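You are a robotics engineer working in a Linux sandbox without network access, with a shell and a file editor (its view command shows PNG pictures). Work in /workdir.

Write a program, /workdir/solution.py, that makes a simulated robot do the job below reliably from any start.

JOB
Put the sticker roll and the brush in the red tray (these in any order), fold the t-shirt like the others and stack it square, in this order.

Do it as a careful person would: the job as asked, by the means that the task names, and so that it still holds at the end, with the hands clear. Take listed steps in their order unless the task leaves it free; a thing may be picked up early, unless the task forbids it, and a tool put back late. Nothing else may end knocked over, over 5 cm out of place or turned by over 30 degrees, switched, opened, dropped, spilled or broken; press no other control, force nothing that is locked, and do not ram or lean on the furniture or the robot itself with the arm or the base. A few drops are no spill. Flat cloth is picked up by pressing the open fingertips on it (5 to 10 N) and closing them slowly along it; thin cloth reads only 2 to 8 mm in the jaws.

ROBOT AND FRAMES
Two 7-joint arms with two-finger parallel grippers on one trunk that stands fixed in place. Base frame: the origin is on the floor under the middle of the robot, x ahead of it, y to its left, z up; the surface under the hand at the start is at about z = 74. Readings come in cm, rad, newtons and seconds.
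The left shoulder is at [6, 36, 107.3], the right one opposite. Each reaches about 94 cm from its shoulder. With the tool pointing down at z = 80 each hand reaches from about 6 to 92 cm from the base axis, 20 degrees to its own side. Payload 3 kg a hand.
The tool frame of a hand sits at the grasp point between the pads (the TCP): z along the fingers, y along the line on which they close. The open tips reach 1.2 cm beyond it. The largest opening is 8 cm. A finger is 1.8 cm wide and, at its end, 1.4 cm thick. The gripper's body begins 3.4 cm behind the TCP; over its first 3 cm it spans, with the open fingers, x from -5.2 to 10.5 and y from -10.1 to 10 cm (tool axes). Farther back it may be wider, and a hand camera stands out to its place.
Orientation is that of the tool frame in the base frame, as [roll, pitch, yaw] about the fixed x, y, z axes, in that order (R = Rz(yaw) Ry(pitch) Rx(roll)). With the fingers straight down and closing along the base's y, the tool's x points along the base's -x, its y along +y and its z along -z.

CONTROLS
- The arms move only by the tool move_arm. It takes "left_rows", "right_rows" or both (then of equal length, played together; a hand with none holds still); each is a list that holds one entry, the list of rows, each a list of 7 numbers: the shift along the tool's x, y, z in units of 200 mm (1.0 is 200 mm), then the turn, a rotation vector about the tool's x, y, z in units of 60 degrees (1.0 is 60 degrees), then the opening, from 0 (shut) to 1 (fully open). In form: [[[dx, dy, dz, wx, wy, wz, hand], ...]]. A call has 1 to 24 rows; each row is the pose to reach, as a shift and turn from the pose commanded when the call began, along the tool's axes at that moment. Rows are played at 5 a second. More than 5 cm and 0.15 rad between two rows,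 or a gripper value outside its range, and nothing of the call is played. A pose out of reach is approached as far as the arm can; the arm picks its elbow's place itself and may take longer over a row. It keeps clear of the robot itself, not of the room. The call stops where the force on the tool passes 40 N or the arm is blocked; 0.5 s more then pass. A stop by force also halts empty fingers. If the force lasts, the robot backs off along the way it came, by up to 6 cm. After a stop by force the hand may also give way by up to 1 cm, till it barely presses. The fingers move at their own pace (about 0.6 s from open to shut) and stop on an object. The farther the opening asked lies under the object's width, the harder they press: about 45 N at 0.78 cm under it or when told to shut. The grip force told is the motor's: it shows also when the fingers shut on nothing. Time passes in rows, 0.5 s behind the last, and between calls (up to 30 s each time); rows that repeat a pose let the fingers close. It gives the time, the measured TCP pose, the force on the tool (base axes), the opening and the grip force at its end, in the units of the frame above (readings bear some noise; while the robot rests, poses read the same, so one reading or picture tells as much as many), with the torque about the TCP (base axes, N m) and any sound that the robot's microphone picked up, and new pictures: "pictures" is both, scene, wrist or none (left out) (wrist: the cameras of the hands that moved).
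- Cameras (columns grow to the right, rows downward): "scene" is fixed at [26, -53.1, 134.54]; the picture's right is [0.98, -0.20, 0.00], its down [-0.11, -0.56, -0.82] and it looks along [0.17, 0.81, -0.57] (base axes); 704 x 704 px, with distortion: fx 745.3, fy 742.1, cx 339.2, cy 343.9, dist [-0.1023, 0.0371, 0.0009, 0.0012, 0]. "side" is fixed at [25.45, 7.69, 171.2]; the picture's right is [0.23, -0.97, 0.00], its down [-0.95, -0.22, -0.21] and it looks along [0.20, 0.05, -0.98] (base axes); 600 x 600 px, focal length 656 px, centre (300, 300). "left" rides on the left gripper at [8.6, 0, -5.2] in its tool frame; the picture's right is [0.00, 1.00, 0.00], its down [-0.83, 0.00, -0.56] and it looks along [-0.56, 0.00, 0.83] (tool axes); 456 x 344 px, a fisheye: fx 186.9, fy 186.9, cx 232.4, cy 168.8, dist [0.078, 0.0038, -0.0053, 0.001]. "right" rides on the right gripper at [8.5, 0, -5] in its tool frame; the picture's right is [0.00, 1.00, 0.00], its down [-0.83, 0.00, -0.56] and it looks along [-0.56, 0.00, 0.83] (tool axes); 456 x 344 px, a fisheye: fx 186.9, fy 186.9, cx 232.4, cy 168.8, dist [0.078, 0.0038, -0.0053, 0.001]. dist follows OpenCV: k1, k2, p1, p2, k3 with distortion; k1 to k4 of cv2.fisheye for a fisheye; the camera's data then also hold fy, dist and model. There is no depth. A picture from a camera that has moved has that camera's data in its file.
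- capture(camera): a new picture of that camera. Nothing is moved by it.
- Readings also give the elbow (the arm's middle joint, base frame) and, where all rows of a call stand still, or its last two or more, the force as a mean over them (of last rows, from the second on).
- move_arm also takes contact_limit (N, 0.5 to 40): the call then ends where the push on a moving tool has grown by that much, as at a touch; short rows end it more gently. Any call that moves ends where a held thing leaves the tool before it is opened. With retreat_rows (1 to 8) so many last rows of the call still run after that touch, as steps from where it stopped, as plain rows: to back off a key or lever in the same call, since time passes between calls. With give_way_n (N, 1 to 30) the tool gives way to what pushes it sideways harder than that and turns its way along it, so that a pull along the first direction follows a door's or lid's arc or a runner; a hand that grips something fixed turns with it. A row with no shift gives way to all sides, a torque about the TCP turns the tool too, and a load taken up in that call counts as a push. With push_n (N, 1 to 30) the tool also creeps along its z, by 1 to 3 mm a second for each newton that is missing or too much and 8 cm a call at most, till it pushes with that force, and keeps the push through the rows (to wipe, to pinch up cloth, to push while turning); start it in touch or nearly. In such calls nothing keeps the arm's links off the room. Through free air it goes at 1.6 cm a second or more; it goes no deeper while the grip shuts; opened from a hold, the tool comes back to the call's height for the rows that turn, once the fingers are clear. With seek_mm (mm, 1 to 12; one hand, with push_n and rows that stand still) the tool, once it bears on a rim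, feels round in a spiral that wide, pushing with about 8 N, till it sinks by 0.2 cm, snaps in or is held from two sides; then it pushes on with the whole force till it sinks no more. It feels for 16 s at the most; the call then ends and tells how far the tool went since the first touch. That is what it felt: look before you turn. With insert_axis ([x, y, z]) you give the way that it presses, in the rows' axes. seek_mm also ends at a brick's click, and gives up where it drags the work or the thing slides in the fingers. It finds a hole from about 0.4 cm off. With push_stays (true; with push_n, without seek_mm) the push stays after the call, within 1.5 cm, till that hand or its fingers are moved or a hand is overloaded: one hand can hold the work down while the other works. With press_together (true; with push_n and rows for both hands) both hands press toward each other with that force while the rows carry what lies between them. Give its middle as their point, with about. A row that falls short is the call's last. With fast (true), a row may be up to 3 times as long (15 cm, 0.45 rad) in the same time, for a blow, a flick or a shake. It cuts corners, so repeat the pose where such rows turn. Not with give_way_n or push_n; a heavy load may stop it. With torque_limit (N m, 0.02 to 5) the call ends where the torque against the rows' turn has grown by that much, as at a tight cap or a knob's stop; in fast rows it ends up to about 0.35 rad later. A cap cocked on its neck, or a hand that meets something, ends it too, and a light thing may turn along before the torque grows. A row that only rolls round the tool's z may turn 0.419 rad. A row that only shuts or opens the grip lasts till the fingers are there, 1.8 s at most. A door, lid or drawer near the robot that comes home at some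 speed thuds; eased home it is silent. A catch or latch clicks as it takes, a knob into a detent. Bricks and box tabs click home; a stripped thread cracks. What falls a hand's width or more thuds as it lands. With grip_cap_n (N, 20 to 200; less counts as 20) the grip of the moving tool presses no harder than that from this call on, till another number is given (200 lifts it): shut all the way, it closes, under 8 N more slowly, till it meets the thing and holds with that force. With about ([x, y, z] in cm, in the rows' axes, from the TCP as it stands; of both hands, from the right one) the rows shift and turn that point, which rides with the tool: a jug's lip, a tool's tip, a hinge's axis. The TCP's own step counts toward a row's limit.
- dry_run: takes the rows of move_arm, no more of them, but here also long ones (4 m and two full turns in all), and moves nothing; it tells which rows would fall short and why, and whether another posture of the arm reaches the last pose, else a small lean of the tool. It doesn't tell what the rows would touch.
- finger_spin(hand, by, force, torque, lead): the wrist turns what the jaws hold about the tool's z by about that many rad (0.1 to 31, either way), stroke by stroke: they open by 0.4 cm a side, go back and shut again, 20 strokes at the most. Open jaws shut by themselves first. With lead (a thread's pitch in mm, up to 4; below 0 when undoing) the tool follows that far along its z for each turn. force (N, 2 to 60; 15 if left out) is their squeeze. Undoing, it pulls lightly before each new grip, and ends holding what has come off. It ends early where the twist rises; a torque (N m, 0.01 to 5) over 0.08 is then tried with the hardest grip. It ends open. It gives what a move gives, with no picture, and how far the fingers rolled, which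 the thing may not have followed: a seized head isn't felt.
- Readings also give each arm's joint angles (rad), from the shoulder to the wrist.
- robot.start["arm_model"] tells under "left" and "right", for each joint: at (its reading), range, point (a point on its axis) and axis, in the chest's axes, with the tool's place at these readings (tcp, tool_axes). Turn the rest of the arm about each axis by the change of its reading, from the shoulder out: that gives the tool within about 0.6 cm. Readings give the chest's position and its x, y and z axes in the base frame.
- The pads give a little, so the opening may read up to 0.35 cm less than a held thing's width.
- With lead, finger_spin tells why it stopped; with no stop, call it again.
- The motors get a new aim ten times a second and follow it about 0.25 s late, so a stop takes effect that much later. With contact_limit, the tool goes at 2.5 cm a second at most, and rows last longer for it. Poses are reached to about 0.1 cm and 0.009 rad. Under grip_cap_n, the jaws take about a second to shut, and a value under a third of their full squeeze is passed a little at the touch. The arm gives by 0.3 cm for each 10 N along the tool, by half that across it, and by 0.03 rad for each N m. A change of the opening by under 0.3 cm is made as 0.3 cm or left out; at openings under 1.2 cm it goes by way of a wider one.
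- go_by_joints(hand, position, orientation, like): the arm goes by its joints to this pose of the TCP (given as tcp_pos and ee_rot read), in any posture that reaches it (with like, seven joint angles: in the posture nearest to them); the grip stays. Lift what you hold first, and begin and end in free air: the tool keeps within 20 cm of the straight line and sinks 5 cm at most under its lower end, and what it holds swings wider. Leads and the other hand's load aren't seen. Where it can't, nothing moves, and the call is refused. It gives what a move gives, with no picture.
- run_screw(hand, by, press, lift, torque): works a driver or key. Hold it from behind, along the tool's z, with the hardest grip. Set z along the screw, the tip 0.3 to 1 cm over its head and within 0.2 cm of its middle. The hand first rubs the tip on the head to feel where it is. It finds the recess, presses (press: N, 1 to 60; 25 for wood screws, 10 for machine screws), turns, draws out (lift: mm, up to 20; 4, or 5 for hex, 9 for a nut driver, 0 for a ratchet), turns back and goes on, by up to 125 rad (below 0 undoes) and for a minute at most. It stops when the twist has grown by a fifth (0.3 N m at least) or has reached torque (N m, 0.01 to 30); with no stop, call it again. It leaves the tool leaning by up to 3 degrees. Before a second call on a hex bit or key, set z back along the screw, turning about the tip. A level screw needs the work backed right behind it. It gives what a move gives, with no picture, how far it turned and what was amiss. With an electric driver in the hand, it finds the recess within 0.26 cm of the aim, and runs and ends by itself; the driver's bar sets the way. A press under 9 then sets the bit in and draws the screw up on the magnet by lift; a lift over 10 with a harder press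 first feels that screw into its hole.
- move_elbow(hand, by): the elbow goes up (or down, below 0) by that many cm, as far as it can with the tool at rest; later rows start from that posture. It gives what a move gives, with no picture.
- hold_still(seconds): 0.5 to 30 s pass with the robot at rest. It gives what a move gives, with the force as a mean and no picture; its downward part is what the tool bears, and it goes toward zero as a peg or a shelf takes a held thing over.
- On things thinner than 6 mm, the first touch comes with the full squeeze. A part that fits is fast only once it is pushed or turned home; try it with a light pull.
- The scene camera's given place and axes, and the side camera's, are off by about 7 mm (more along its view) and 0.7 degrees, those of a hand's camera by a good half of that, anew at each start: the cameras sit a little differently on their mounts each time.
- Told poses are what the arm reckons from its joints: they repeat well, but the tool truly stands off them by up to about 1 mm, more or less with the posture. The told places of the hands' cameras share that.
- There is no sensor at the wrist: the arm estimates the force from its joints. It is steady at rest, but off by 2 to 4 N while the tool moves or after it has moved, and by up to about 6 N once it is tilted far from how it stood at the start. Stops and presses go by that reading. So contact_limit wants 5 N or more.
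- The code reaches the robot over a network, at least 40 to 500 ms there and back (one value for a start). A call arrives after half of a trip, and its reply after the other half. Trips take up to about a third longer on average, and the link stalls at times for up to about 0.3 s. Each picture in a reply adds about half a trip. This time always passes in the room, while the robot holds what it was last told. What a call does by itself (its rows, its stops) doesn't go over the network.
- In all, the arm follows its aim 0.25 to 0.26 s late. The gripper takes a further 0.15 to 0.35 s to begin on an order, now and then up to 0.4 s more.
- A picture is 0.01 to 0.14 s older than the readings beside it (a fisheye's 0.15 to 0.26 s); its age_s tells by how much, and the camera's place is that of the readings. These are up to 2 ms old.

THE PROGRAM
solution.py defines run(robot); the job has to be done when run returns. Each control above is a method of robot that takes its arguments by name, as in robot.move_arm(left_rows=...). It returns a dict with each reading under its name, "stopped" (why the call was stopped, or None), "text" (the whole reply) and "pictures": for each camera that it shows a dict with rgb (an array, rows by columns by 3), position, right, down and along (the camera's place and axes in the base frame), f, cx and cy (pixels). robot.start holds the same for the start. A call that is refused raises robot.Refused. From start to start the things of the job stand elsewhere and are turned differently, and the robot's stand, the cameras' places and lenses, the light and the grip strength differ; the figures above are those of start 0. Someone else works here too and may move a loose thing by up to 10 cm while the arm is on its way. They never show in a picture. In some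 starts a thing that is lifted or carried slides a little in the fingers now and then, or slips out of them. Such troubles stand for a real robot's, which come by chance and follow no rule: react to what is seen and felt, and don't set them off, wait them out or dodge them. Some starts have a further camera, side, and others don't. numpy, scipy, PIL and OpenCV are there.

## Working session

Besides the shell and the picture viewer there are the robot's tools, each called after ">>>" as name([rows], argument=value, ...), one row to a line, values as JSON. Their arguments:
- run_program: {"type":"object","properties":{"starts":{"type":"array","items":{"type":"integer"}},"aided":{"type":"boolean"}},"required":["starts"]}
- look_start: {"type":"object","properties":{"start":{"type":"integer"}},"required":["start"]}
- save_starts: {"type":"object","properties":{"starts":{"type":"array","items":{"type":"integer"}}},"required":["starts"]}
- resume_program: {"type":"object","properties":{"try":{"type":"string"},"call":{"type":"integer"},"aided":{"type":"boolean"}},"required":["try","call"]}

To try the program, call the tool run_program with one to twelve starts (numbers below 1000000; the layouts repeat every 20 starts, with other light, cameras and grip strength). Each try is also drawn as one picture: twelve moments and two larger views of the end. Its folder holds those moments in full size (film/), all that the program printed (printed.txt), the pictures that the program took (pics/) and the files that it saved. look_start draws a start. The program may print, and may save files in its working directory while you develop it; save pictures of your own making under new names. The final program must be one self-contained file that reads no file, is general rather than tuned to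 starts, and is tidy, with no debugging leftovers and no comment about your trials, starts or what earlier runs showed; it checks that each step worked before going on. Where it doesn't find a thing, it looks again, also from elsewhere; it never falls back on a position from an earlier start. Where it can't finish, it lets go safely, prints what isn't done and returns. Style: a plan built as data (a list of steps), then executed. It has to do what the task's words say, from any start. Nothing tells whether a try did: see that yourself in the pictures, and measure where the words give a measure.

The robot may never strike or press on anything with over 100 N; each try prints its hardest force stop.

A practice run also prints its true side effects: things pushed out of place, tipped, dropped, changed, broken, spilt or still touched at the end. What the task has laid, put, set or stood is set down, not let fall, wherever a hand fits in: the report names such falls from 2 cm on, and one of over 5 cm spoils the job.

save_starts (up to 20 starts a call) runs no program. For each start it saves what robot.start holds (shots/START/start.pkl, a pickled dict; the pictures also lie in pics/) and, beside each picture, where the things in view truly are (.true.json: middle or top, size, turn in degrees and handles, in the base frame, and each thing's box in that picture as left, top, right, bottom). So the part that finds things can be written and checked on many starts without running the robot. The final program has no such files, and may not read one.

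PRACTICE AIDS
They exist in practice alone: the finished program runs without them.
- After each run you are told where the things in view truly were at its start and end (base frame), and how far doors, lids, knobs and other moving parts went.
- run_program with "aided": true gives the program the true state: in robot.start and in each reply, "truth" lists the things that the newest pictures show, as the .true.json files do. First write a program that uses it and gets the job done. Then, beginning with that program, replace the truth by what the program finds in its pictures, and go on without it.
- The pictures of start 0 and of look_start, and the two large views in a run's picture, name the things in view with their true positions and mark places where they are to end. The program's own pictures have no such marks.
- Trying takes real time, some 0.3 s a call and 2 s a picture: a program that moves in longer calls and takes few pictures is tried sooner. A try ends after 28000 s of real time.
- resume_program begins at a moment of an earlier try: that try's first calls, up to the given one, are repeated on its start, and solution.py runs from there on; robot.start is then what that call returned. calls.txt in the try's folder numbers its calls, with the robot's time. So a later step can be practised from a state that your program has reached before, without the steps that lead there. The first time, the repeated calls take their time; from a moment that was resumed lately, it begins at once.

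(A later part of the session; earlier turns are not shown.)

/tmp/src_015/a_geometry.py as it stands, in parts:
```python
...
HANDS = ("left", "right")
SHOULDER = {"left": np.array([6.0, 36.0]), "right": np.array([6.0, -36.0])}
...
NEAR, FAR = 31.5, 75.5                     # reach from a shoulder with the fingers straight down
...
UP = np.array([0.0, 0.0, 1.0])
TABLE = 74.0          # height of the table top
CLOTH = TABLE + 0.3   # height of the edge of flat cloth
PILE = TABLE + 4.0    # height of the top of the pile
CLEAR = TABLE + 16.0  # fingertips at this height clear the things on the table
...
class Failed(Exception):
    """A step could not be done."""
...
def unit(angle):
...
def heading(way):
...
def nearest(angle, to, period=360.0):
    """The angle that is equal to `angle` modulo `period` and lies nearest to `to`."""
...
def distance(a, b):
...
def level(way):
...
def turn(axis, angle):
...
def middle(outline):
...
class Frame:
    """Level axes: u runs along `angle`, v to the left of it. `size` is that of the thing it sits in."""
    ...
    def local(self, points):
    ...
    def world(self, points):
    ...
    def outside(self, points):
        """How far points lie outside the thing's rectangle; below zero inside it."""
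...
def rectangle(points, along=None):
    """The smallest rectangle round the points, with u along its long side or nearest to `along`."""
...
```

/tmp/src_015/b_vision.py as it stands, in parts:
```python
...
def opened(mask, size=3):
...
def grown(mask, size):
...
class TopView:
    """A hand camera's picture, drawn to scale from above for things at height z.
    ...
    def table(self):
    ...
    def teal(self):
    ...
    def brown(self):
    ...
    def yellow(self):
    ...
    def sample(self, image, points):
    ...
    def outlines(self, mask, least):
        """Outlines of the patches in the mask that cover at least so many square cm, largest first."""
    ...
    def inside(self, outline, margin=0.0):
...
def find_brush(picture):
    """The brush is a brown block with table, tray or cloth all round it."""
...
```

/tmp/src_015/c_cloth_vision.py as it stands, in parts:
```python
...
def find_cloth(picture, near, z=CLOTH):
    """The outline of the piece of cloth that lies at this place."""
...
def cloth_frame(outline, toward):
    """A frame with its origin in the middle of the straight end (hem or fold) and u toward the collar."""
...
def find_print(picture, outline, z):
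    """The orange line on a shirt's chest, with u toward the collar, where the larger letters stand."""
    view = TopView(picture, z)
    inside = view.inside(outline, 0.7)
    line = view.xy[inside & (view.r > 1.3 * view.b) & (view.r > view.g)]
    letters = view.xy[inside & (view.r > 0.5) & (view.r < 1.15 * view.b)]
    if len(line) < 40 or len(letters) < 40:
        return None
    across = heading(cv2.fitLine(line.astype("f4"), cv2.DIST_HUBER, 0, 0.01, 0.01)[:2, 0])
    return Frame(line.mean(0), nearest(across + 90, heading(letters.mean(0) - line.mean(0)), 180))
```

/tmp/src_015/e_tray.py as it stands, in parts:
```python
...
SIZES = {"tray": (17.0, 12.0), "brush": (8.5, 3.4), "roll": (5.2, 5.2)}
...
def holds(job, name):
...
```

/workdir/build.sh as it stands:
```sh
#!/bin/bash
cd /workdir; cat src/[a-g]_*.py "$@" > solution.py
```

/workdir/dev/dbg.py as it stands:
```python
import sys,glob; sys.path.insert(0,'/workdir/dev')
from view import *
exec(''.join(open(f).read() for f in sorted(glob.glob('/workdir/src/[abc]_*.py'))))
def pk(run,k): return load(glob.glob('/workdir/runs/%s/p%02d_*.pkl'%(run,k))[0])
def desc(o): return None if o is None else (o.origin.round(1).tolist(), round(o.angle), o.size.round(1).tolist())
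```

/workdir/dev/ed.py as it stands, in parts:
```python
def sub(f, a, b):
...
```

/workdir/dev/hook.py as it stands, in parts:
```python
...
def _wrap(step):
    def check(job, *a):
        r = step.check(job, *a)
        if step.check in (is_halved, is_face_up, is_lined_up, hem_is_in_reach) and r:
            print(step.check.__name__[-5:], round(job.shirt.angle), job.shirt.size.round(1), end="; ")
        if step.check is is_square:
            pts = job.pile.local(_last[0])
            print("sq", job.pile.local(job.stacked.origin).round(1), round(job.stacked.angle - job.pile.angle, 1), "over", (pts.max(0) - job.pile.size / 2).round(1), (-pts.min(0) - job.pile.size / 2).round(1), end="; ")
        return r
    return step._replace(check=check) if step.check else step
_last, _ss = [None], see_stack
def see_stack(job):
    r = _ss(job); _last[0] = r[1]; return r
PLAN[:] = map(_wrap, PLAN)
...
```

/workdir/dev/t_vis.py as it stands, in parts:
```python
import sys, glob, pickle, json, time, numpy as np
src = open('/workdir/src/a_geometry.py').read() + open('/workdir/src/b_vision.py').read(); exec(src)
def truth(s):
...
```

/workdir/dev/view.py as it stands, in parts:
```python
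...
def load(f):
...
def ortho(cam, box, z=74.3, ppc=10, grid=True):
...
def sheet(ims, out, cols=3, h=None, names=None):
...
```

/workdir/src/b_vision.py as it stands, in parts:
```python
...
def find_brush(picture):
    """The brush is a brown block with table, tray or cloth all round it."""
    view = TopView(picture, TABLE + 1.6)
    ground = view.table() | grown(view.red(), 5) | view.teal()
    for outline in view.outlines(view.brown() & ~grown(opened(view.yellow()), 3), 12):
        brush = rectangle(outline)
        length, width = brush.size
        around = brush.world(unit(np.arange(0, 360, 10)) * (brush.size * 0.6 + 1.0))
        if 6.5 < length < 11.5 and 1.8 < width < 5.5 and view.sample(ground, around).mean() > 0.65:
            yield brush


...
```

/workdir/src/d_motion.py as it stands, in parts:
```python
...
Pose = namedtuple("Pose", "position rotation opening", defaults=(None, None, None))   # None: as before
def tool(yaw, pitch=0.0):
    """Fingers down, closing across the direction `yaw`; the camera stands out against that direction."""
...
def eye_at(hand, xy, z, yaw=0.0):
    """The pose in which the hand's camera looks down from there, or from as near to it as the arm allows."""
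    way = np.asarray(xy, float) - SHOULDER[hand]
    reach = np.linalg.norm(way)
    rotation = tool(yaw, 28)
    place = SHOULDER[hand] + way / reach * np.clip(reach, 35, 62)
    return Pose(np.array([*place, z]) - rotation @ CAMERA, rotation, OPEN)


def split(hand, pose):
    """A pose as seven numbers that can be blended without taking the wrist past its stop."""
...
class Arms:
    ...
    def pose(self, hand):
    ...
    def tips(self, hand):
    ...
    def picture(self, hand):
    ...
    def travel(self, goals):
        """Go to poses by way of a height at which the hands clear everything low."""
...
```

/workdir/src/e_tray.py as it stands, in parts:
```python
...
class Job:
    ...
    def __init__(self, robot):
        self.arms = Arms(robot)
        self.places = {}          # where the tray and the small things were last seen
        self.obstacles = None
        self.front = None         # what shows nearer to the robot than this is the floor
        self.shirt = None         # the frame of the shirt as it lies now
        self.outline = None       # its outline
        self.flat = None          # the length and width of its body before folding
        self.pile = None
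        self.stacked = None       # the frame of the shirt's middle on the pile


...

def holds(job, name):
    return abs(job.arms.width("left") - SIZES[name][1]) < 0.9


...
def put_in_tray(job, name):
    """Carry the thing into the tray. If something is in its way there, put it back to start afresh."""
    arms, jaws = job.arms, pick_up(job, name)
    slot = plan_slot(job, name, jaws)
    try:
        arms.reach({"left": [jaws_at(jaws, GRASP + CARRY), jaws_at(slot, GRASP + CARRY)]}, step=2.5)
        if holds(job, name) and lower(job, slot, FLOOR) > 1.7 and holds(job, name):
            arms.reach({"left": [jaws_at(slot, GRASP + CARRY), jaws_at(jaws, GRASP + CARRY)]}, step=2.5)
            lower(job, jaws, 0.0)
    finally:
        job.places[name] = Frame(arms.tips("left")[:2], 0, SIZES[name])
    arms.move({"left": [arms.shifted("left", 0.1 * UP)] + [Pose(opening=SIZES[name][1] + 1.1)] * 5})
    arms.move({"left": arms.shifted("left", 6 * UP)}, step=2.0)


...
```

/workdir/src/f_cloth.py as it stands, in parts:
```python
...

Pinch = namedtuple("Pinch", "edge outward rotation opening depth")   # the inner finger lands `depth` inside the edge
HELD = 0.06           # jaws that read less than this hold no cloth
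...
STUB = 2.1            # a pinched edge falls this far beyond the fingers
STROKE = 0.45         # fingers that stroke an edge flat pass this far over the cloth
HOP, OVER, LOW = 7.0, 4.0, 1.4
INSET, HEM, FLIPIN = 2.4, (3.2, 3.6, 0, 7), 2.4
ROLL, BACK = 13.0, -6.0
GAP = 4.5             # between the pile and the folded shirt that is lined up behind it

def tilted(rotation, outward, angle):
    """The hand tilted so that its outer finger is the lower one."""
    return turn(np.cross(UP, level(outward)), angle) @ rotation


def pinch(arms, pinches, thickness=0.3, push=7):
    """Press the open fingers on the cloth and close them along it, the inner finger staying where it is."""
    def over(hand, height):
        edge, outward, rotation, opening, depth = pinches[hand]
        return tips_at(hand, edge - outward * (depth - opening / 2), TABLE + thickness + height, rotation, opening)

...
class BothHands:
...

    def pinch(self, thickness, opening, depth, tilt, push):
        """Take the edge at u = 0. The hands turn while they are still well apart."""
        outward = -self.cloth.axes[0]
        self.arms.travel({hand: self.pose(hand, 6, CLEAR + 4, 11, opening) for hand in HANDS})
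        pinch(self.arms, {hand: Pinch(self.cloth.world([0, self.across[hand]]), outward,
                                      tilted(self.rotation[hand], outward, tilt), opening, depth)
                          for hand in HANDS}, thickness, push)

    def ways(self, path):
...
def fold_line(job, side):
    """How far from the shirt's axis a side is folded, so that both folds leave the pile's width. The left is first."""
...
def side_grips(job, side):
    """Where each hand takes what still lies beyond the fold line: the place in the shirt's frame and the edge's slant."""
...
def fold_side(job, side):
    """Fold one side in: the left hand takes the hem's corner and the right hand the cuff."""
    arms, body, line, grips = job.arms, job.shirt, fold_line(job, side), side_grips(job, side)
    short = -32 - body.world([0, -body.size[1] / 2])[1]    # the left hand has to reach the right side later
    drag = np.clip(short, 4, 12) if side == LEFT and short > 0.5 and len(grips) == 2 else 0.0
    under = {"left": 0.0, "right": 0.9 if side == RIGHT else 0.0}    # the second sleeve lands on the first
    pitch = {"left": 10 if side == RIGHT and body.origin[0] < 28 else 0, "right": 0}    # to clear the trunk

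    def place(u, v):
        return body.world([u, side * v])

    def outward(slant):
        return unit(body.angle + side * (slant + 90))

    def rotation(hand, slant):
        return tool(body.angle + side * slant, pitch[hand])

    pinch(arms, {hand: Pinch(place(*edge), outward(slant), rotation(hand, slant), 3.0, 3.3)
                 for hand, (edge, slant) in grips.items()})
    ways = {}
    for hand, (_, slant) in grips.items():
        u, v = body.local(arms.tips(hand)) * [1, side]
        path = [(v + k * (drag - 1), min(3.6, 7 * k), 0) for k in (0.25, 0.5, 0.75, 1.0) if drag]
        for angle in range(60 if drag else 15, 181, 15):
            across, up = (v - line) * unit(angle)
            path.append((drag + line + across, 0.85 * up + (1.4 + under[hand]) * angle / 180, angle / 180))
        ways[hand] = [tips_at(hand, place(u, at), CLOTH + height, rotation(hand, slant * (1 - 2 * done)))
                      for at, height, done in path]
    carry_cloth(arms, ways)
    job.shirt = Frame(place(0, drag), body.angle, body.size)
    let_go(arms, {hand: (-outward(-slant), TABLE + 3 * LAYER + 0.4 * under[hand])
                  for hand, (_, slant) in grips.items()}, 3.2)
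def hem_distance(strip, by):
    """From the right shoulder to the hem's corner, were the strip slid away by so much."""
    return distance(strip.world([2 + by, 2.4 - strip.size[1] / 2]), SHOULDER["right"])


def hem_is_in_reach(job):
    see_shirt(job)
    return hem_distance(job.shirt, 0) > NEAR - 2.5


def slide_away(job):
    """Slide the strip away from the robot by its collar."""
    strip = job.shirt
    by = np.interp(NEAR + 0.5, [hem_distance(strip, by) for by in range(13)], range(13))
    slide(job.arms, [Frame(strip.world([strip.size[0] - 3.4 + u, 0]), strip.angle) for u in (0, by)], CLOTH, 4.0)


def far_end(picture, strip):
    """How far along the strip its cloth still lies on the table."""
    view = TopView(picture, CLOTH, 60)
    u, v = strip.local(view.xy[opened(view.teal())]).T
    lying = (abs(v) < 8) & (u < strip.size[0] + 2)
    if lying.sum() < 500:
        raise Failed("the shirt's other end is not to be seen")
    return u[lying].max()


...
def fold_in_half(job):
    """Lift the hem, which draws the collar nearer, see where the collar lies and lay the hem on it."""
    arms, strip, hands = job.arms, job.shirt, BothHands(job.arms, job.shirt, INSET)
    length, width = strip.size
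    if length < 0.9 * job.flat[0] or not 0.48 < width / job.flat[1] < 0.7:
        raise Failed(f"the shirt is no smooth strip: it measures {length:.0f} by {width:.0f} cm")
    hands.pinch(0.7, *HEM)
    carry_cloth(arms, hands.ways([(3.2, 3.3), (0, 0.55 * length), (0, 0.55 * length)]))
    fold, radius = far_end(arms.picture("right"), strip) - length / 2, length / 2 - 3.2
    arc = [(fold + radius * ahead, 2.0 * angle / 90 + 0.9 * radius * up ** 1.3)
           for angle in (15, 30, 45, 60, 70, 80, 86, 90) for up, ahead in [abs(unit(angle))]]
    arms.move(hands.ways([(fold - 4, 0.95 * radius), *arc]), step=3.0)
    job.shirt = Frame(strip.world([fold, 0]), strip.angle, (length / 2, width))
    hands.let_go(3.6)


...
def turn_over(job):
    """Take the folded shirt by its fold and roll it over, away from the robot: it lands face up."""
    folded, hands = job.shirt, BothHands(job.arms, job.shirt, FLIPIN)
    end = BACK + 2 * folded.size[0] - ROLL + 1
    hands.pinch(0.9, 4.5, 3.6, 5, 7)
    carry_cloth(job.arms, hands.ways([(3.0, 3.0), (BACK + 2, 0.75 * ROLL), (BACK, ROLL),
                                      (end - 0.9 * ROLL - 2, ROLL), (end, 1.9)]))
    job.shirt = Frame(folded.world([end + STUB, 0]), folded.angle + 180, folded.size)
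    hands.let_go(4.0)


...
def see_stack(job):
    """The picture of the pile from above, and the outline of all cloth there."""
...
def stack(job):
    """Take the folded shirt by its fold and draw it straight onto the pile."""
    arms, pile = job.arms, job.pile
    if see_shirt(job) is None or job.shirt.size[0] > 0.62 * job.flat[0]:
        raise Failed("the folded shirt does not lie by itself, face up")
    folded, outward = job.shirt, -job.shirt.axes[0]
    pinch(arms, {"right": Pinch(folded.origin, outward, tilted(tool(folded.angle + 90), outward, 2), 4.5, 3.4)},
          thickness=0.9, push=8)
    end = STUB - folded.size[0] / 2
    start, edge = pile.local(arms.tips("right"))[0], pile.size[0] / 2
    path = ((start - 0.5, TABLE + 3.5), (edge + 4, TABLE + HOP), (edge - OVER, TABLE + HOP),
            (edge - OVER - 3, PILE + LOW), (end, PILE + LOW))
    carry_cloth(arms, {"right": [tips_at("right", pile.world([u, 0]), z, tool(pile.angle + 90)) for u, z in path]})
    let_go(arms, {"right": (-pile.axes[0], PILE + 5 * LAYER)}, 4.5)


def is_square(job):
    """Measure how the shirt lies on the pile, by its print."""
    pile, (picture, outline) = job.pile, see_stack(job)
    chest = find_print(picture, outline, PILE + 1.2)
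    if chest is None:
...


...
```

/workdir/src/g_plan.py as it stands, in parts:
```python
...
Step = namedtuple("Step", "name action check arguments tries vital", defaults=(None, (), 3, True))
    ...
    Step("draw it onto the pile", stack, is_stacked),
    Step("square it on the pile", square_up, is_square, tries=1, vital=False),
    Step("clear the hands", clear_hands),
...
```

```bash
cd /workdir; ls runs/016_start121 | head -50 | tr '\n' ' '; cat runs/016_start121/printed.txt | head -30; python3 dev/show.py 016:120,121,124,128,135,138 1 250 fold_in_half#-1:raw,is_halved#-1:17,is_face_up#-1:17,stack#-1:20,is_square#0:17,side_view:raw
```

```text
calls.txt film film.png log.pickle p01_survey.pkl p02_survey.pkl p03_survey.pkl p04_survey.pkl p05_survey.pkl p06_survey.pkl p07_locate.pkl p08_locate.pkl p09_pick_up.pkl p10_locate.pkl p11_locate.pkl p12_locate.pkl p13_pick_up.pkl p14_locate.pkl p15_locate.pkl p16_locate.pkl p17_locate.pkl p18_pick_up.pkl p19_locate.pkl p20_locate.pkl p21_side_is_in.pkl p22_side_is_in.pkl p23_side_is_in.pkl p24_side_is_in.pkl p25_hem_is_in_reach.pkl p26_is_halved.pkl p27_fold_in_half.pkl p28_is_halved.pkl p29_is_face_up.pkl p30_is_face_up.pkl p31_see_pile.pkl p32_is_lined_up.pkl p33_is_lined_up.pkl p34_is_lined_up.pkl p35_is_stacked.pkl p36_stack.pkl p37_is_stacked.pkl p38_is_square.pkl p39_is_square.pkl p40_side_view.pkl pics printed.txt solution.py 1.4 (4.2, 3.4, 6, 7) 6.5 3 1.2 13 2.4 2; Trying to put the brush in the tray: the brush is not in the fingers
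0.40/0.34 0.34/0.34 reach 1 [49.8 20.7]; 0.40/0.42 alved -1 [25.1 20.8]; 0.71/0.63 ce_up 182 [24.8 20.3]; ed_up -6 [23.7 20.6]; 0.42 sq [ 0.6 -0.9] -12.1 over [ 1.5 -0.1] [0.2 0.9]; sq [ 0.8 -1. ] -11.0 over [ 1.8 -0.2] [0.1 1.1]; Not done: square it on the pile
```

View /workdir/v/a.jpg

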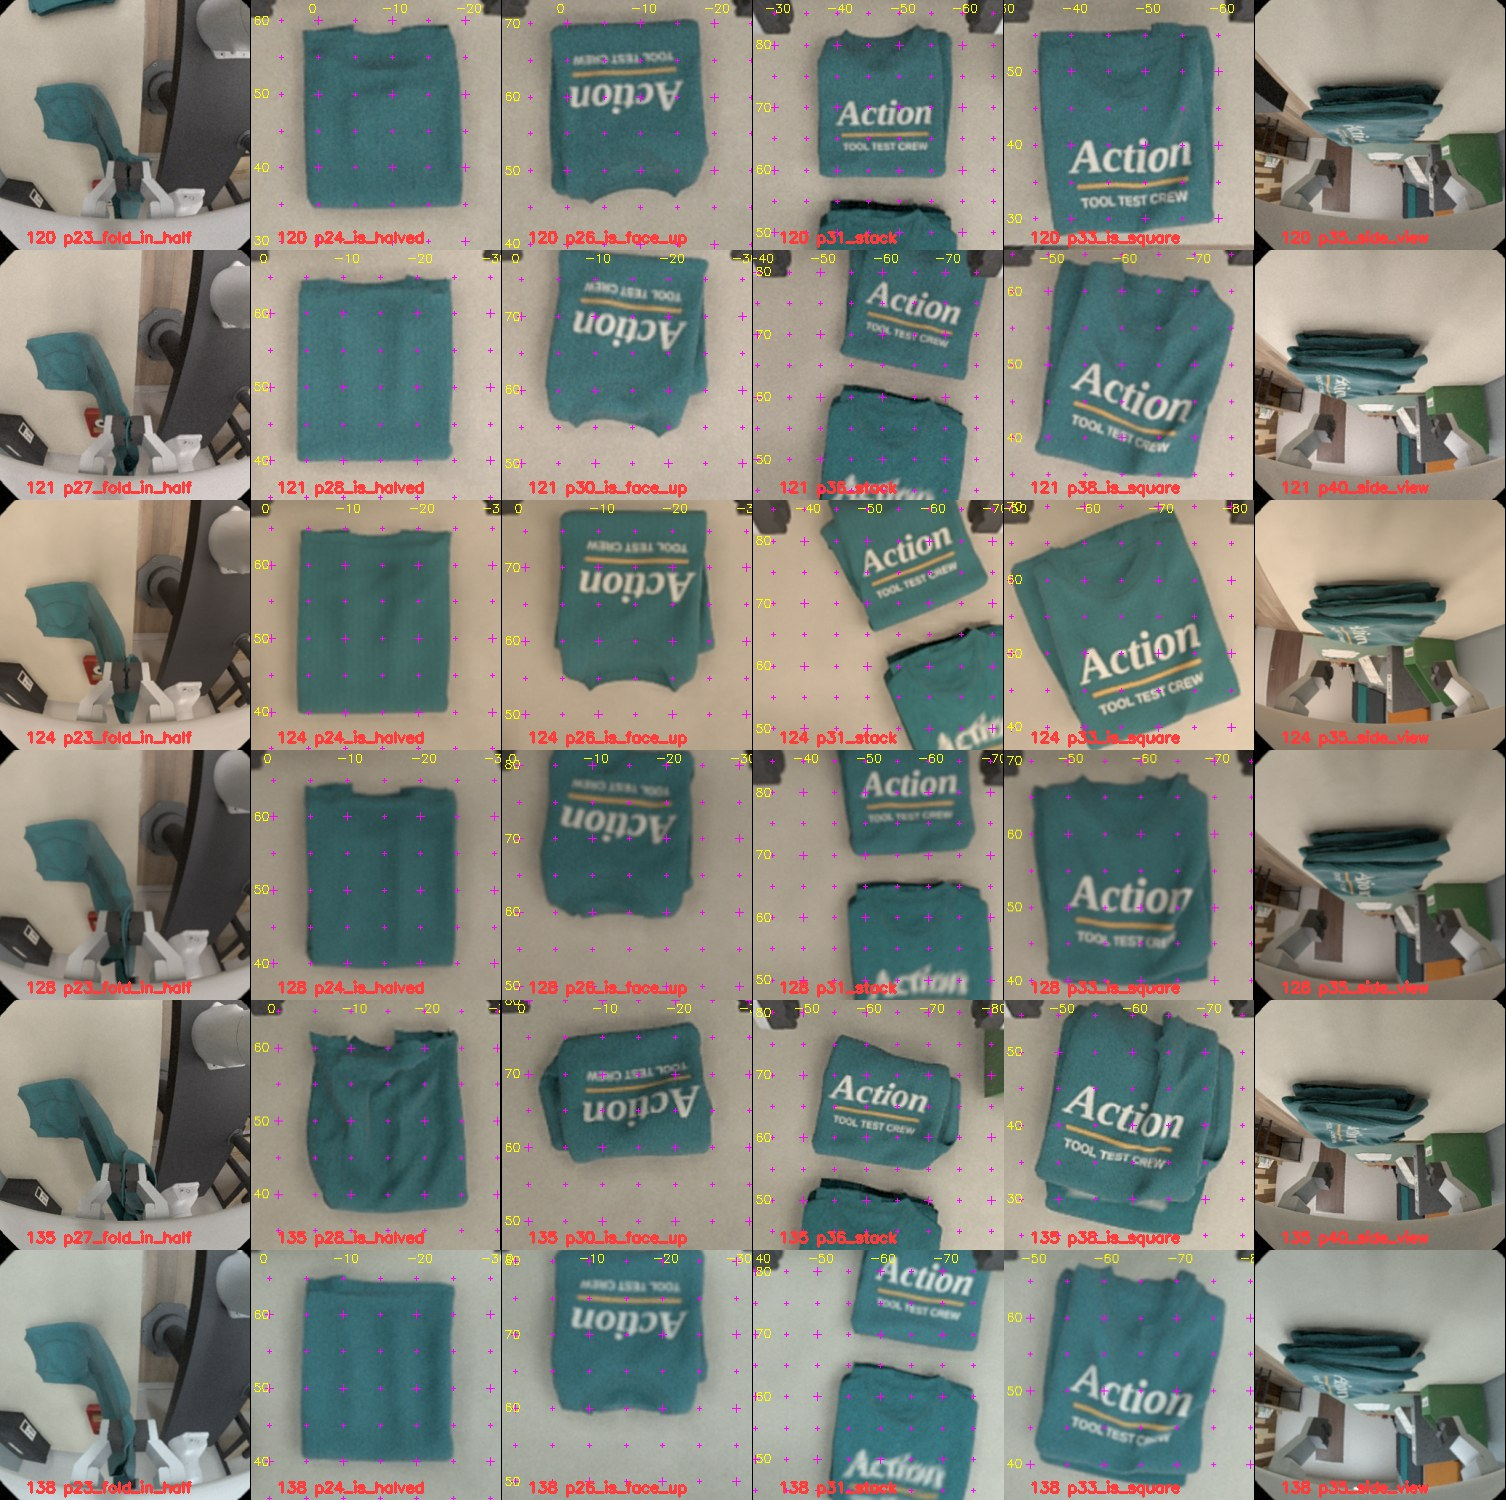

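```bash
cd /workdir; ls runs/016_start136/*.pkl | wc -l; ls runs/016_start136 | grep pkl | head -24 | tr '\n' ' '; cat dev/view.py; python3 - <<'E'
exec(open('/workdir/dev/dbg.py').read())
ims=[];names=[]
for k in (8,9,10,11,12,13):
    c=pk('016_start136',k); ims.append(ortho(c,(44,74,-2,32),z=75.6,ppc=14)); names.append(str(k))
sheet(ims,'/workdir/v/a.jpg',3,440,names)
E
```

```text
76
p01_survey.pkl p02_survey.pkl p03_survey.pkl p04_survey.pkl p05_survey.pkl p06_survey.pkl p07_locate.pkl p08_locate.pkl p09_pick_up.pkl p10_locate.pkl p11_locate.pkl p12_locate.pkl p13_locate.pkl p14_locate.pkl p15_locate.pkl p16_locate.pkl p17_locate.pkl p18_locate.pkl p19_locate.pkl p20_locate.pkl p21_locate.pkl p22_locate.pkl p23_locate.pkl p24_locate.pkl import sys, pickle, json, glob, os, numpy as np, cv2
sys.path.insert(0, '/workdir/dev')
from base import project
def load(f):
    if f.endswith('.pkl'): return pickle.load(open(f, 'rb'))
    c = json.load(open(f[:-4] + '.json')); c['rgb'] = cv2.imread(f)[..., ::-1].copy(); return c
def ortho(cam, box, z=74.3, ppc=10, grid=True):
    x0, x1, y0, y1 = box
    X, Y = np.meshgrid(np.arange(x1, x0, -1 / ppc), np.arange(y1, y0, -1 / ppc), indexing='ij')
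    u, v, ok = project(cam, np.stack([X, Y, np.full_like(X, z)], -1))
    im = cv2.remap(np.ascontiguousarray(cam['rgb']), u.astype('f4'), v.astype('f4'), cv2.INTER_CUBIC); im[~ok] = 0
    im = np.clip(255 * (im / 255.) ** 0.75, 0, 255).astype('u1')
    if grid:
        for x in range(int(np.ceil(x0 / 5) * 5), int(x1) + 1, 5):
            for y in range(int(np.ceil(y0 / 5) * 5), int(y1) + 1, 5):
                cv2.drawMarker(im, (int(round((y1 - y) * ppc)), int(round((x1 - x) * ppc))), (255, 0, 255), cv2.MARKER_CROSS, 5 if (x % 10 or y % 10) else 9)
            if x % 10 == 0: cv2.putText(im, str(x), (2, int((x1 - x) * ppc) + 4), 0, .4, (255, 255, 0))
        for y in range(int(np.ceil(y0 / 10) * 10), int(y1) + 1, 10): cv2.putText(im, str(y), (int((y1 - y) * ppc) - 10, 12), 0, .4, (255, 255, 0))
    return im
def sheet(ims, out, cols=3, h=None, names=None):
    if h: ims = [cv2.resize(i, (int(i.shape[1] * h / i.shape[0]), h), interpolation=cv2.INTER_AREA if i.shape[0] > h else cv2.INTER_CUBIC) for i in ims]
    H = max(i.shape[0] for i in ims); W = max(i.shape[1] for i in ims); rows = -(-len(ims) // cols)
    M = np.zeros((rows * H, min(cols, len(ims)) * W, 3), 'u1')
    for k, i in enumerate(ims):
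        i = np.ascontiguousarray(i)
        if names: cv2.putText(i, names[k], (25, i.shape[0] - 8), 0, .5, (255, 60, 60), 2)
        M[k // cols * H:k // cols * H + i.shape[0], k % cols * W:k % cols * W + i.shape[1]] = i
    cv2.imwrite(out, M[..., ::-1], [cv2.IMWRITE_JPEG_QUALITY, 88])
def last(): return sorted(glob.glob('/workdir/runs/*'))[-1]
if __name__ == '__main__':
    # view.py [run] cols h : all pkl of a run; names with _o are drawn from above
    run = last() if sys.argv[1] == '-' else glob.glob('/workdir/runs/' + sys.argv[1] + '*')[0]
    box = eval(sys.argv[2]); cols = int(sys.argv[3]); h = int(sys.argv[4]); pat = sys.argv[5] if len(sys.argv) > 5 else '*'
    fs = sorted(glob.glob(run + '/' + pat + '.pkl'))
    ims = [ortho(load(f), box) if '_o' in os.path.basename(f) else np.clip(255 * (load(f)['rgb'] / 255.) ** .75, 0, 255).astype('u1') for f in fs]
    sheet(ims, '/workdir/v/a.jpg', cols, h, [os.path.basename(f)[:-4] for f in fs])
```

View /workdir/v/a.jpg

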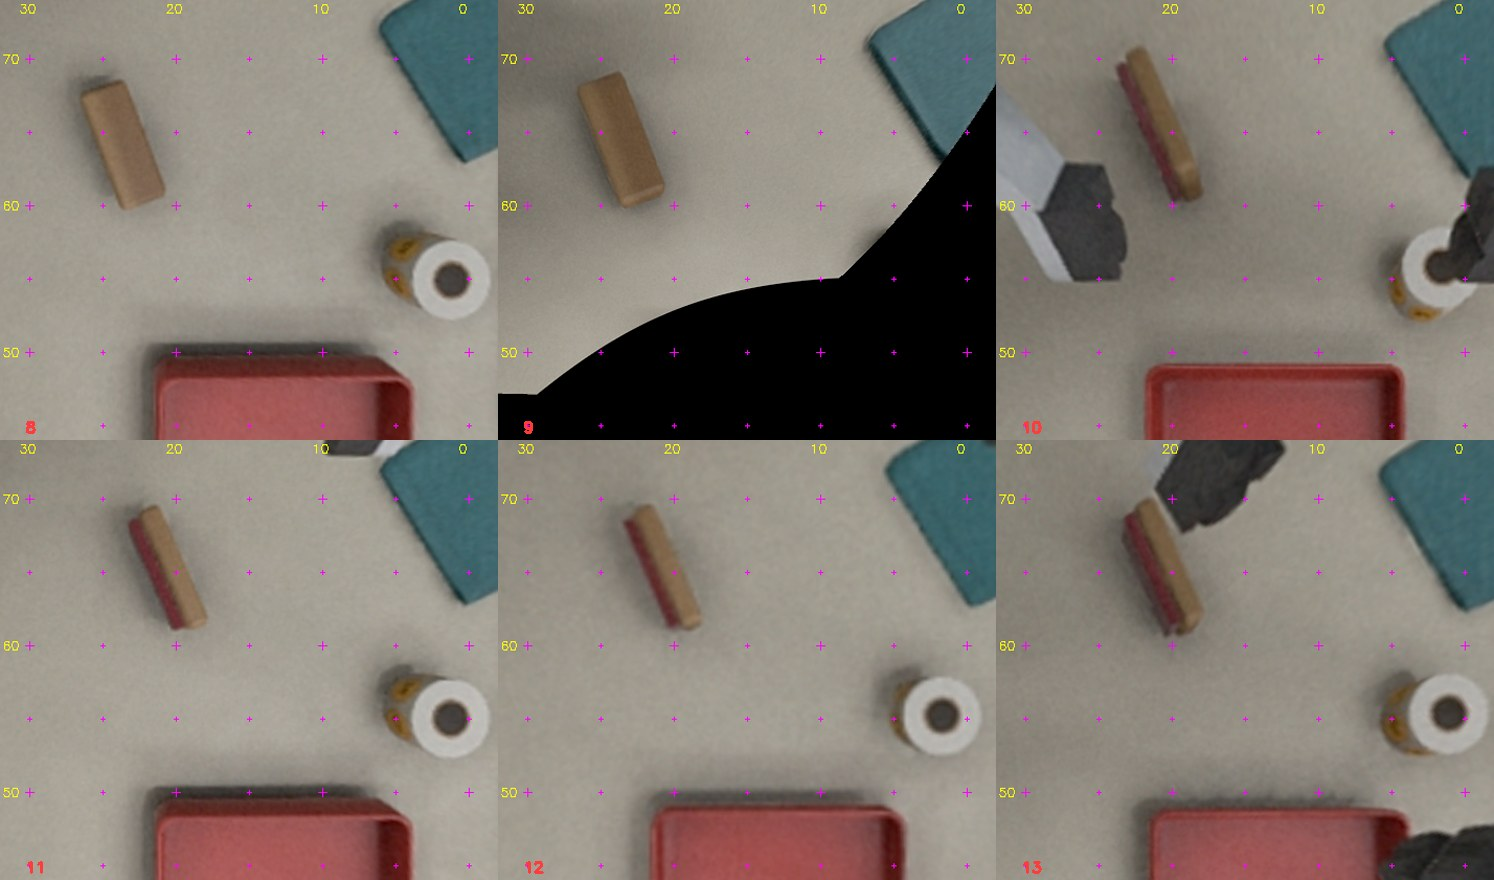

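```bash
cd /workdir; python3 - <<'E'
import sys; sys.path.insert(0,'/workdir/dev')
from ed import sub
# --- brush
sub('src/b_vision.py','''    """The brush is a brown block with table, tray or cloth all round it."""
    view = TopView(picture, TABLE + 1.6)
    ground = view.table() | grown(view.red(), 5) | view.teal()
    for outline in view.outlines(view.brown() & ~grown(opened(view.yellow()), 3), 12):
        brush = rectangle(outline)
        length, width = brush.size
        around = brush.world(unit(np.arange(0, 360, 10)) * (brush.size * 0.6 + 1.0))
        if 6.5 < length < 11.5 and 1.8 < width < 5.5 and view.sample(ground, around).mean() > 0.65:
            yield brush
''','''    """The brush is a brown block with table, tray or cloth all round it. Tipped over, it shows red bristles."""
    view = TopView(picture, TABLE + 1.6)
    wood, red = view.brown() & ~grown(opened(view.yellow()), 3), view.red()
    ground = view.table() | grown(red, 5) | view.teal()
    tipped = [outline for outline in view.outlines(grown(wood | red, 3), 12) if wood[view.inside(outline)].any()]
    for outline in view.outlines(wood, 14) + tipped + view.outlines(wood & grown(red, 19), 6):
        brush = rectangle(outline)
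        length, width = brush.size
        around = brush.world(unit(np.arange(0, 360, 10)) * (brush.size * 0.6 + 1.0))
        if 6.5 < length < 11.5 and 1.0 < width < 5.5 and view.sample(ground, around).mean() > 0.65:
            yield brush
''')
sub('src/e_tray.py','''def holds(job, name):
    return abs(job.arms.width("left") - SIZES[name][1]) < 0.9
''','''def holds(job):
    return job.arms.width("left") > 1.5
''')
s=open('src/e_tray.py').read().replace('holds(job, name)','holds(job)'); open('src/e_tray.py','w').write(s)
sub('src/e_tray.py','[Pose(opening=SIZES[name][1] + 1.1)] * 5','[Pose(opening=max(arms.width("left"), 2.4) + 1.2)] * 5')
# --- print direction
sub('src/c_cloth_vision.py','''    """The orange line on a shirt's chest, with u toward the collar, where the larger letters stand."""''','''    """The orange line on a folded shirt's chest, with u toward the collar: the line lies nearer to the fold."""''')
sub('src/c_cloth_vision.py','heading(letters.mean(0) - line.mean(0)), 180))','heading(middle(outline) - line.mean(0)), 180))')
# --- looking
sub('src/d_motion.py','''    """The pose in which the hand's camera looks down from there, or from as near to it as the arm allows."""
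    way = np.asarray(xy, float) - SHOULDER[hand]
    reach = np.linalg.norm(way)
    rotation = tool(yaw, 28)
    place = SHOULDER[hand] + way / reach * np.clip(reach, 35, 62)
''','''    """The pose in which the hand's camera looks down on that place, from as nearly above it as the arm allows."""
    way = np.asarray(xy, float) - SHOULDER[hand]
    place = SHOULDER[hand] + unit(heading(way)) * np.clip(np.linalg.norm(way), 35, 64)
    beyond = max(0, (xy - place) @ unit(yaw))
    rotation = tool(yaw, 28 - heading([z - TABLE, beyond]))
''')
# --- pinch: tilt only near the table
sub('src/f_cloth.py','''Pinch = namedtuple("Pinch", "edge outward rotation opening depth")   # the inner finger lands `depth` inside the edge''',
'''# The inner finger lands `depth` inside the edge. With a tilt, the outer finger is the lower one and scoops.
Pinch = namedtuple("Pinch", "edge outward rotation opening depth tilt")''')
sub('src/f_cloth.py','''def tilted(rotation, outward, angle):
    """The hand tilted so that its outer finger is the lower one."""
    return turn(np.cross(UP, level(outward)), angle) @ rotation


''','')
sub('src/f_cloth.py','''        edge, outward, rotation, opening, depth = pinches[hand]
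        return''','''        edge, outward, rotation, opening, depth, tilt = pinches[hand]
        rotation = turn(np.cross(UP, level(outward)), tilt * (height < 3)) @ rotation
        return''')
sub('src/f_cloth.py','''    def pinch(self, thickness, opening, depth, tilt, push):''','''    def pinch(self, thickness, opening, depth, tilt):''')
sub('src/f_cloth.py','''        outward = -self.cloth.axes[0]
        self.arms.travel({hand: self.pose(hand, 6, CLEAR + 4, 11, opening) for hand in HANDS})
        pinch(self.arms, {hand: Pinch(self.cloth.world([0, self.across[hand]]), outward,
                                      tilted(self.rotation[hand], outward, tilt), opening, depth)
                          for hand in HANDS}, thickness, push)
''','''        self.arms.travel({hand: self.pose(hand, 10, CLEAR + 4, 11, opening) for hand in HANDS})
        pinch(self.arms, {hand: Pinch(self.cloth.world([0, self.across[hand]]), -self.cloth.axes[0],
                                      self.rotation[hand], opening, depth, tilt) for hand in HANDS}, thickness)
''')
sub('src/f_cloth.py','rotation(hand, slant), 3.0, 3.3)','rotation(hand, slant), 3.0, 3.3, 0)')
sub('src/f_cloth.py','hands.pinch(0.7, *HEM)','hands.pinch(0.7, 4.2, 3.4, 6)')
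sub('src/f_cloth.py','hands.pinch(0.9, 4.5, 3.6, 5, 7)','hands.pinch(0.9, 4.5, 3.6, 5)')
sub('src/f_cloth.py','''    folded, outward = job.shirt, -job.shirt.axes[0]
    pinch(arms, {"right": Pinch(folded.origin, outward, tilted(tool(folded.angle + 90), outward, 2), 4.5, 3.4)},
          thickness=0.9, push=8)
    end = STUB - folded.size[0] / 2
    start, edge = pile.local(arms.tips("right"))[0], pile.size[0] / 2
''','''    folded = job.shirt
    pinch(arms, {"right": Pinch(folded.origin, -folded.axes[0], tool(folded.angle + 90), 4.5, 3.4, 2)}, 0.9, push=8)
    start, edge = pile.local(arms.tips("right"))[0], pile.size[0] / 2
    end = STUB - edge - PAST
''')
sub('src/f_cloth.py','''HOP, OVER, LOW = 7.0, 4.0, 1.4
INSET, HEM, FLIPIN = 2.4, (3.2, 3.6, 0, 7), 2.4
''','''HOP, OVER, LOW, PAST = 8.0, 4.0, 1.4, 0.8
INSET, FLIPIN, WIDE, FOLLOW = 2.0, 2.4, 0.8, 1.0
''')
# --- sleeves land farther out
sub('src/f_cloth.py','''        u, v = body.local(arms.tips(hand)) * [1, side]
        path =''','''        u, v = body.local(arms.tips(hand)) * [1, side]
        line = fold_line(job, side) + WIDE * (hand == "right")    # a sleeve pulls the shoulder in
        path =''')
sub('src/f_cloth.py','''    arms, body, line, grips = job.arms, job.shirt, fold_line(job, side), side_grips(job, side)''','''    arms, body, grips = job.arms, job.shirt, side_grips(job, side)''')
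# --- reach of the hem
sub('src/f_cloth.py','strip.world([2 + by, 2.4 - strip.size[1] / 2])','strip.world([by, INSET - strip.size[1] / 2])')
sub('src/f_cloth.py','hem_distance(job.shirt, 0) > NEAR - 2.5','hem_distance(job.shirt, 0) > NEAR - 1.2')
sub('src/f_cloth.py','''np.interp(NEAR + 0.5, [hem_distance(strip, by) for by in range(13)], range(13))''','''np.interp(NEAR + 0.7, [hem_distance(strip, by) for by in range(15)], range(15))''')
# --- land the hem on the collar half
sub('src/f_cloth.py','''    """How far along the strip its cloth still lies on the table."""
    view = TopView(picture, CLOTH, 60)
    u, v = strip.local(view.xy[opened(view.teal())]).T
    lying = (abs(v) < 8) & (u < strip.size[0] + 2)
    if lying.sum() < 500:
        raise Failed("the shirt's other end is not to be seen")
    return u[lying].max()
''','''    """Where the middle of the strip's collar end lies while its hem is held up, in the strip's frame."""
    view = TopView(picture, CLOTH + 0.3, 60)
    u, v = strip.local(view.xy[opened(view.teal())]).T
    lying = (abs(v) < 8) & (u < strip.size[0] + 2)
    if lying.sum() < 500:
        raise Failed("the shirt's other end is not to be seen")
    end = u[lying].max()
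    across = v[(abs(v) < 15) & (u > end - 10) & (u < end - 5)]
    return end, np.clip(np.percentile(across, [2, 98]).mean(), -2, 2)
''')
sub('src/f_cloth.py','''    fold, radius = far_end(arms.picture("right"), strip) - length / 2, length / 2 - 3.2
''','''    end, aside = far_end(arms.picture("right"), strip)
    fold, radius = end - length / 2, length / 2 - 3.2
    hands.cloth = strip = Frame(strip.world([0, FOLLOW * aside]), strip.angle)
    print("aside %.1f" % aside, end="; ")
''')
# --- final check
s=open('src/f_cloth.py').read(); s=s[:s.index('def is_square(job)')]
s+='''def check_stack(job):
    """The shirt lies face up, in line with the pile and within its edges."""
    pile, (picture, outline) = job.pile, see_stack(job)
    chest = find_print(picture, outline, PILE + 1.2)
    if chest is None:
        raise Failed("the shirt's print does not show")
    skew, over = abs(nearest(chest.angle - pile.angle, 0)), pile.outside(outline).max()
    if skew > 12 or over > 3:
        raise Failed(f"the shirt is turned by {skew:.0f} degrees and juts out by {over:.1f} cm")
'''
open('src/f_cloth.py','w').write(s)
sub('src/g_plan.py','''    Step("square it on the pile", square_up, is_square, tries=1, vital=False),''','''    Step("have it lie square", check_stack, tries=1, vital=False),''')
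sub('src/e_tray.py','''        self.stacked = None       # the frame of the shirt's middle on the pile
''','')
sub('dev/hook.py','''        if step.check is is_square:
            pts = job.pile.local(_last[0])
            print("sq", job.pile.local(job.stacked.origin).round(1), round(job.stacked.angle - job.pile.angle, 1), "over", (pts.max(0) - job.pile.size / 2).round(1), (-pts.min(0) - job.pile.size / 2).round(1), end="; ")
''','''        if step.check is is_stacked and r:
            pts = job.pile.local(_last[0]); chest = find_print(_last[1], _last[0], PILE + 1.2)
            print("sq", chest and (job.pile.local(chest.origin).round(1), round(nearest(chest.angle - job.pile.angle, 0), 1)), "over", (pts.max(0) - job.pile.size / 2).round(1), (-pts.min(0) - job.pile.size / 2).round(1), end="; ")
''')
sub('dev/hook.py','_last, _ss = [None], see_stack','_last, _ss = [None, None], see_stack')
sub('dev/hook.py','_last[0] = r[1]; return r','_last[:] = r[::-1]; return r')
E
cat > /tmp/t1.py <<'E'
exec(open('/workdir/dev/dbg.py').read())
exec(open('/workdir/src/d_motion.py').read()); exec(open('/workdir/src/f_cloth.py').read())
for k in range(8,22): print(k,[desc(b) for b in find_brush(pk('016_start136',k))])
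for f in sorted(glob.glob('/workdir/runs/016*/p*fold_in_half.pkl')):
    run=f.split('/')[3]; k=int(f.split('/')[4][1:3])
    c=pk(run,k-1); o=find_cloth(c,np.array(c['position'][:2])); 
    try:
        s=cloth_frame(o,0); print(run,desc(s),np.round(far_end(load(f),s),1))
    except Exception as e: print(run,e)
E
python3 /tmp/t1.py
```

```text
8 [([64.2, 23.7], 21, [8.6, 3.5]), ([64.2, 23.7], 21, [9.0, 3.9])]
9 [([64.5, 23.6], 21, [9.1, 3.6]), ([64.5, 23.6], 21, [9.5, 4.0])]
10 [([64.2, 20.2], 23, [8.8, 2.9]), ([64.4, 19.9], 22, [8.3, 1.8])]
11 [([65.2, 20.6], 24, [9.3, 3.0]), ([65.3, 20.1], 23, [8.9, 1.6])]
12 [([29.9, 24.4], -90, [9.5, 3.8]), ([29.9, 24.4], -90, [9.8, 4.2]), ([65.2, 20.7], 24, [9.5, 2.8]), ([65.4, 20.3], 22, [9.0, 1.7])]
13 [([29.9, 28.9], -90, [8.0, 3.5]), ([29.9, 28.9], -90, [8.3, 3.8]), ([65.4, 20.5], 23, [9.7, 3.1]), ([65.6, 20.1], 22, [9.3, 1.8])]
14 [([65.4, 20.4], 23, [8.9, 1.9]), ([65.2, 20.8], 23, [9.3, 3.1]), ([65.3, 20.5], 23, [8.9, 1.9])]
15 [([65.1, 20.6], 23, [9.3, 2.9]), ([65.2, 20.3], 23, [8.9, 1.6])]
16 [([65.1, 20.5], 24, [9.1, 3.0]), ([65.3, 20.0], 23, [8.6, 1.6])]
17 [([65.2, 20.6], 25, [10.5, 2.6]), ([65.0, 21.0], 27, [11.0, 3.6])]
18 [([65.1, 20.6], 24, [9.2, 2.9]), ([65.2, 20.2], 23, [8.8, 1.7])]
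19 [([64.1, 20.1], 23, [8.6, 2.9]), ([64.1, 19.8], 22, [7.7, 1.8])]
20 [([65.0, 20.6], 24, [9.3, 2.9]), ([65.2, 20.3], 23, [8.9, 1.7])]
21 [([29.8, 24.5], -90, [9.7, 3.8]), ([29.8, 24.5], -90, [10.0, 4.2]), ([65.2, 20.7], 24, [9.5, 2.8]), ([65.4, 20.4], 23, [9.0, 1.7])]
016_start120 ([29.5, -8.1], 0, [49.9, 20.5]) [28.5 -1.1]
016_start121 ([34.3, -15.0], 1, [49.7, 20.6]) [29.3  0.9]
016_start122 ([34.2, -14.5], 0, [49.8, 20.5]) [29.1 -0.3]
016_start123 ([34.3, -15.6], 2, [49.9, 20.4]) [44.2  0.6]
016_start123 'NoneType' object has no attribute 'astype'
016_start124 ([34.0, -14.6], 1, [49.8, 20.5]) [29.3  1. ]
016_start126 ([29.5, -8.0], 0, [49.7, 20.5]) [44.4  0.2]
016_start126 'NoneType' object has no attribute 'astype'
016_start128 ([34.2, -14.1], 0, [49.8, 20.1]) [29.1  0. ]
016_start135 ([32.2, -13.7], -1, [50.1, 20.1]) [29.6 -1.4]
016_start138 ([34.4, -14.5], 0, [49.5, 20.1]) [29.3  0. ]
```

```bash
cd /workdir; cat > /tmp/t2.py <<'E'
exec(open('/workdir/dev/dbg.py').read())
new=find_brush
old={}; exec(''.join(open(f).read() for f in sorted(glob.glob('/tmp/src_015/[abc]_*.py'))),old)
n=0
for f in sorted(glob.glob('/workdir/runs/01%s_*/p*.pkl'%sys.argv[1])):
    t=f.split('/')[4]
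    if not any(k in t for k in('survey','locate','pick_up')) or '136' in f or t[:3] in('p04','p05','p06'): continue
    c=load(f); n+=1
    x0={0:29.9,6:29.9,7:29.9,5:29.9,11:24.9,13:24.9,19:24.9,9:24.9,15:24.9,12:24.9,14:24.9}.get(int(f.split('/')[3].split('start')[1])%20,34.9)
    a=next((b for b in new(c) if b.origin[0]>x0-3),None); b=next((b for b in old['find_brush'](c) if b.origin[0]>x0-3),None)
    if (a is None)!=(b is None) or (a and distance(a.origin,b.origin)>.5): print(f[14:],desc(a),desc(b))
print(n)
E
(python3 /tmp/t2.py 5 > /tmp/o5 & python3 /tmp/t2.py 6 > /tmp/o6; wait); cat /tmp/o5 /tmp/o6
```

```text
159
150
```

```bash
cd /workdir; cat > dev/var.py <<'E'
_S = [(8, 4, 1.4), (6.5, 3, 1.2)]
VAR = {k: dict(WIDE=[0.5, 0.9, 1.3][i % 3], INSET=[1.6, 2.4][i % 2], HOP=_S[i // 2 % 2][0], OVER=_S[i // 2 % 2][1], LOW=_S[i // 2 % 2][2])
       for i, k in enumerate([0, 1, 2, 3, 4, 5, 6, 11, 12, 15, 16, 19])}
E
./build.sh dev/sigs.py dev/var.py dev/hook.py; cd /tmp/w/r; python3 /workdir/dev/fake2.py 0 8 2>&1 | cut -c1-400 | tail -20
```

```text
0.5 1.6 8 4 1.4; 0.40/0.40 0.40/0.40 reach 0 [50.2 20.8]; 0.40/0.40 aside -0.3; alved 0 [25.1 20.7]; 0.40/0.40 ce_up 180 [25.1 20.7]; ed_up 10 [25.1 20.8]; 0.40 sq (array([-5.7,  0.1]), 0.2) over [-0.7 -0.6] [-0.6 -0.6]; Done
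== 0 time 274 [('roll', [-4.1, 0.0], 30), ('brush', [3.1, 0.0], 90)]
; 0.40/0.40 0.40/0.40 reach 0 [50.2 20.8]; 0.40/0.40 aside -0.2; alved 0 [25.2 20.8]; 0.40/0.40 ce_up -180 [25.2 20.8]; ed_up 10 [25.2 20.7]; 0.40 sq (array([-5.7, -0. ]), 0.1) over [-0.7 -0.5] [-0.7 -0.6]; Done
== 8 time 276 [('roll', [-4.0, -0.1], 30), ('brush', [3.0, -0.0], 90)]
```

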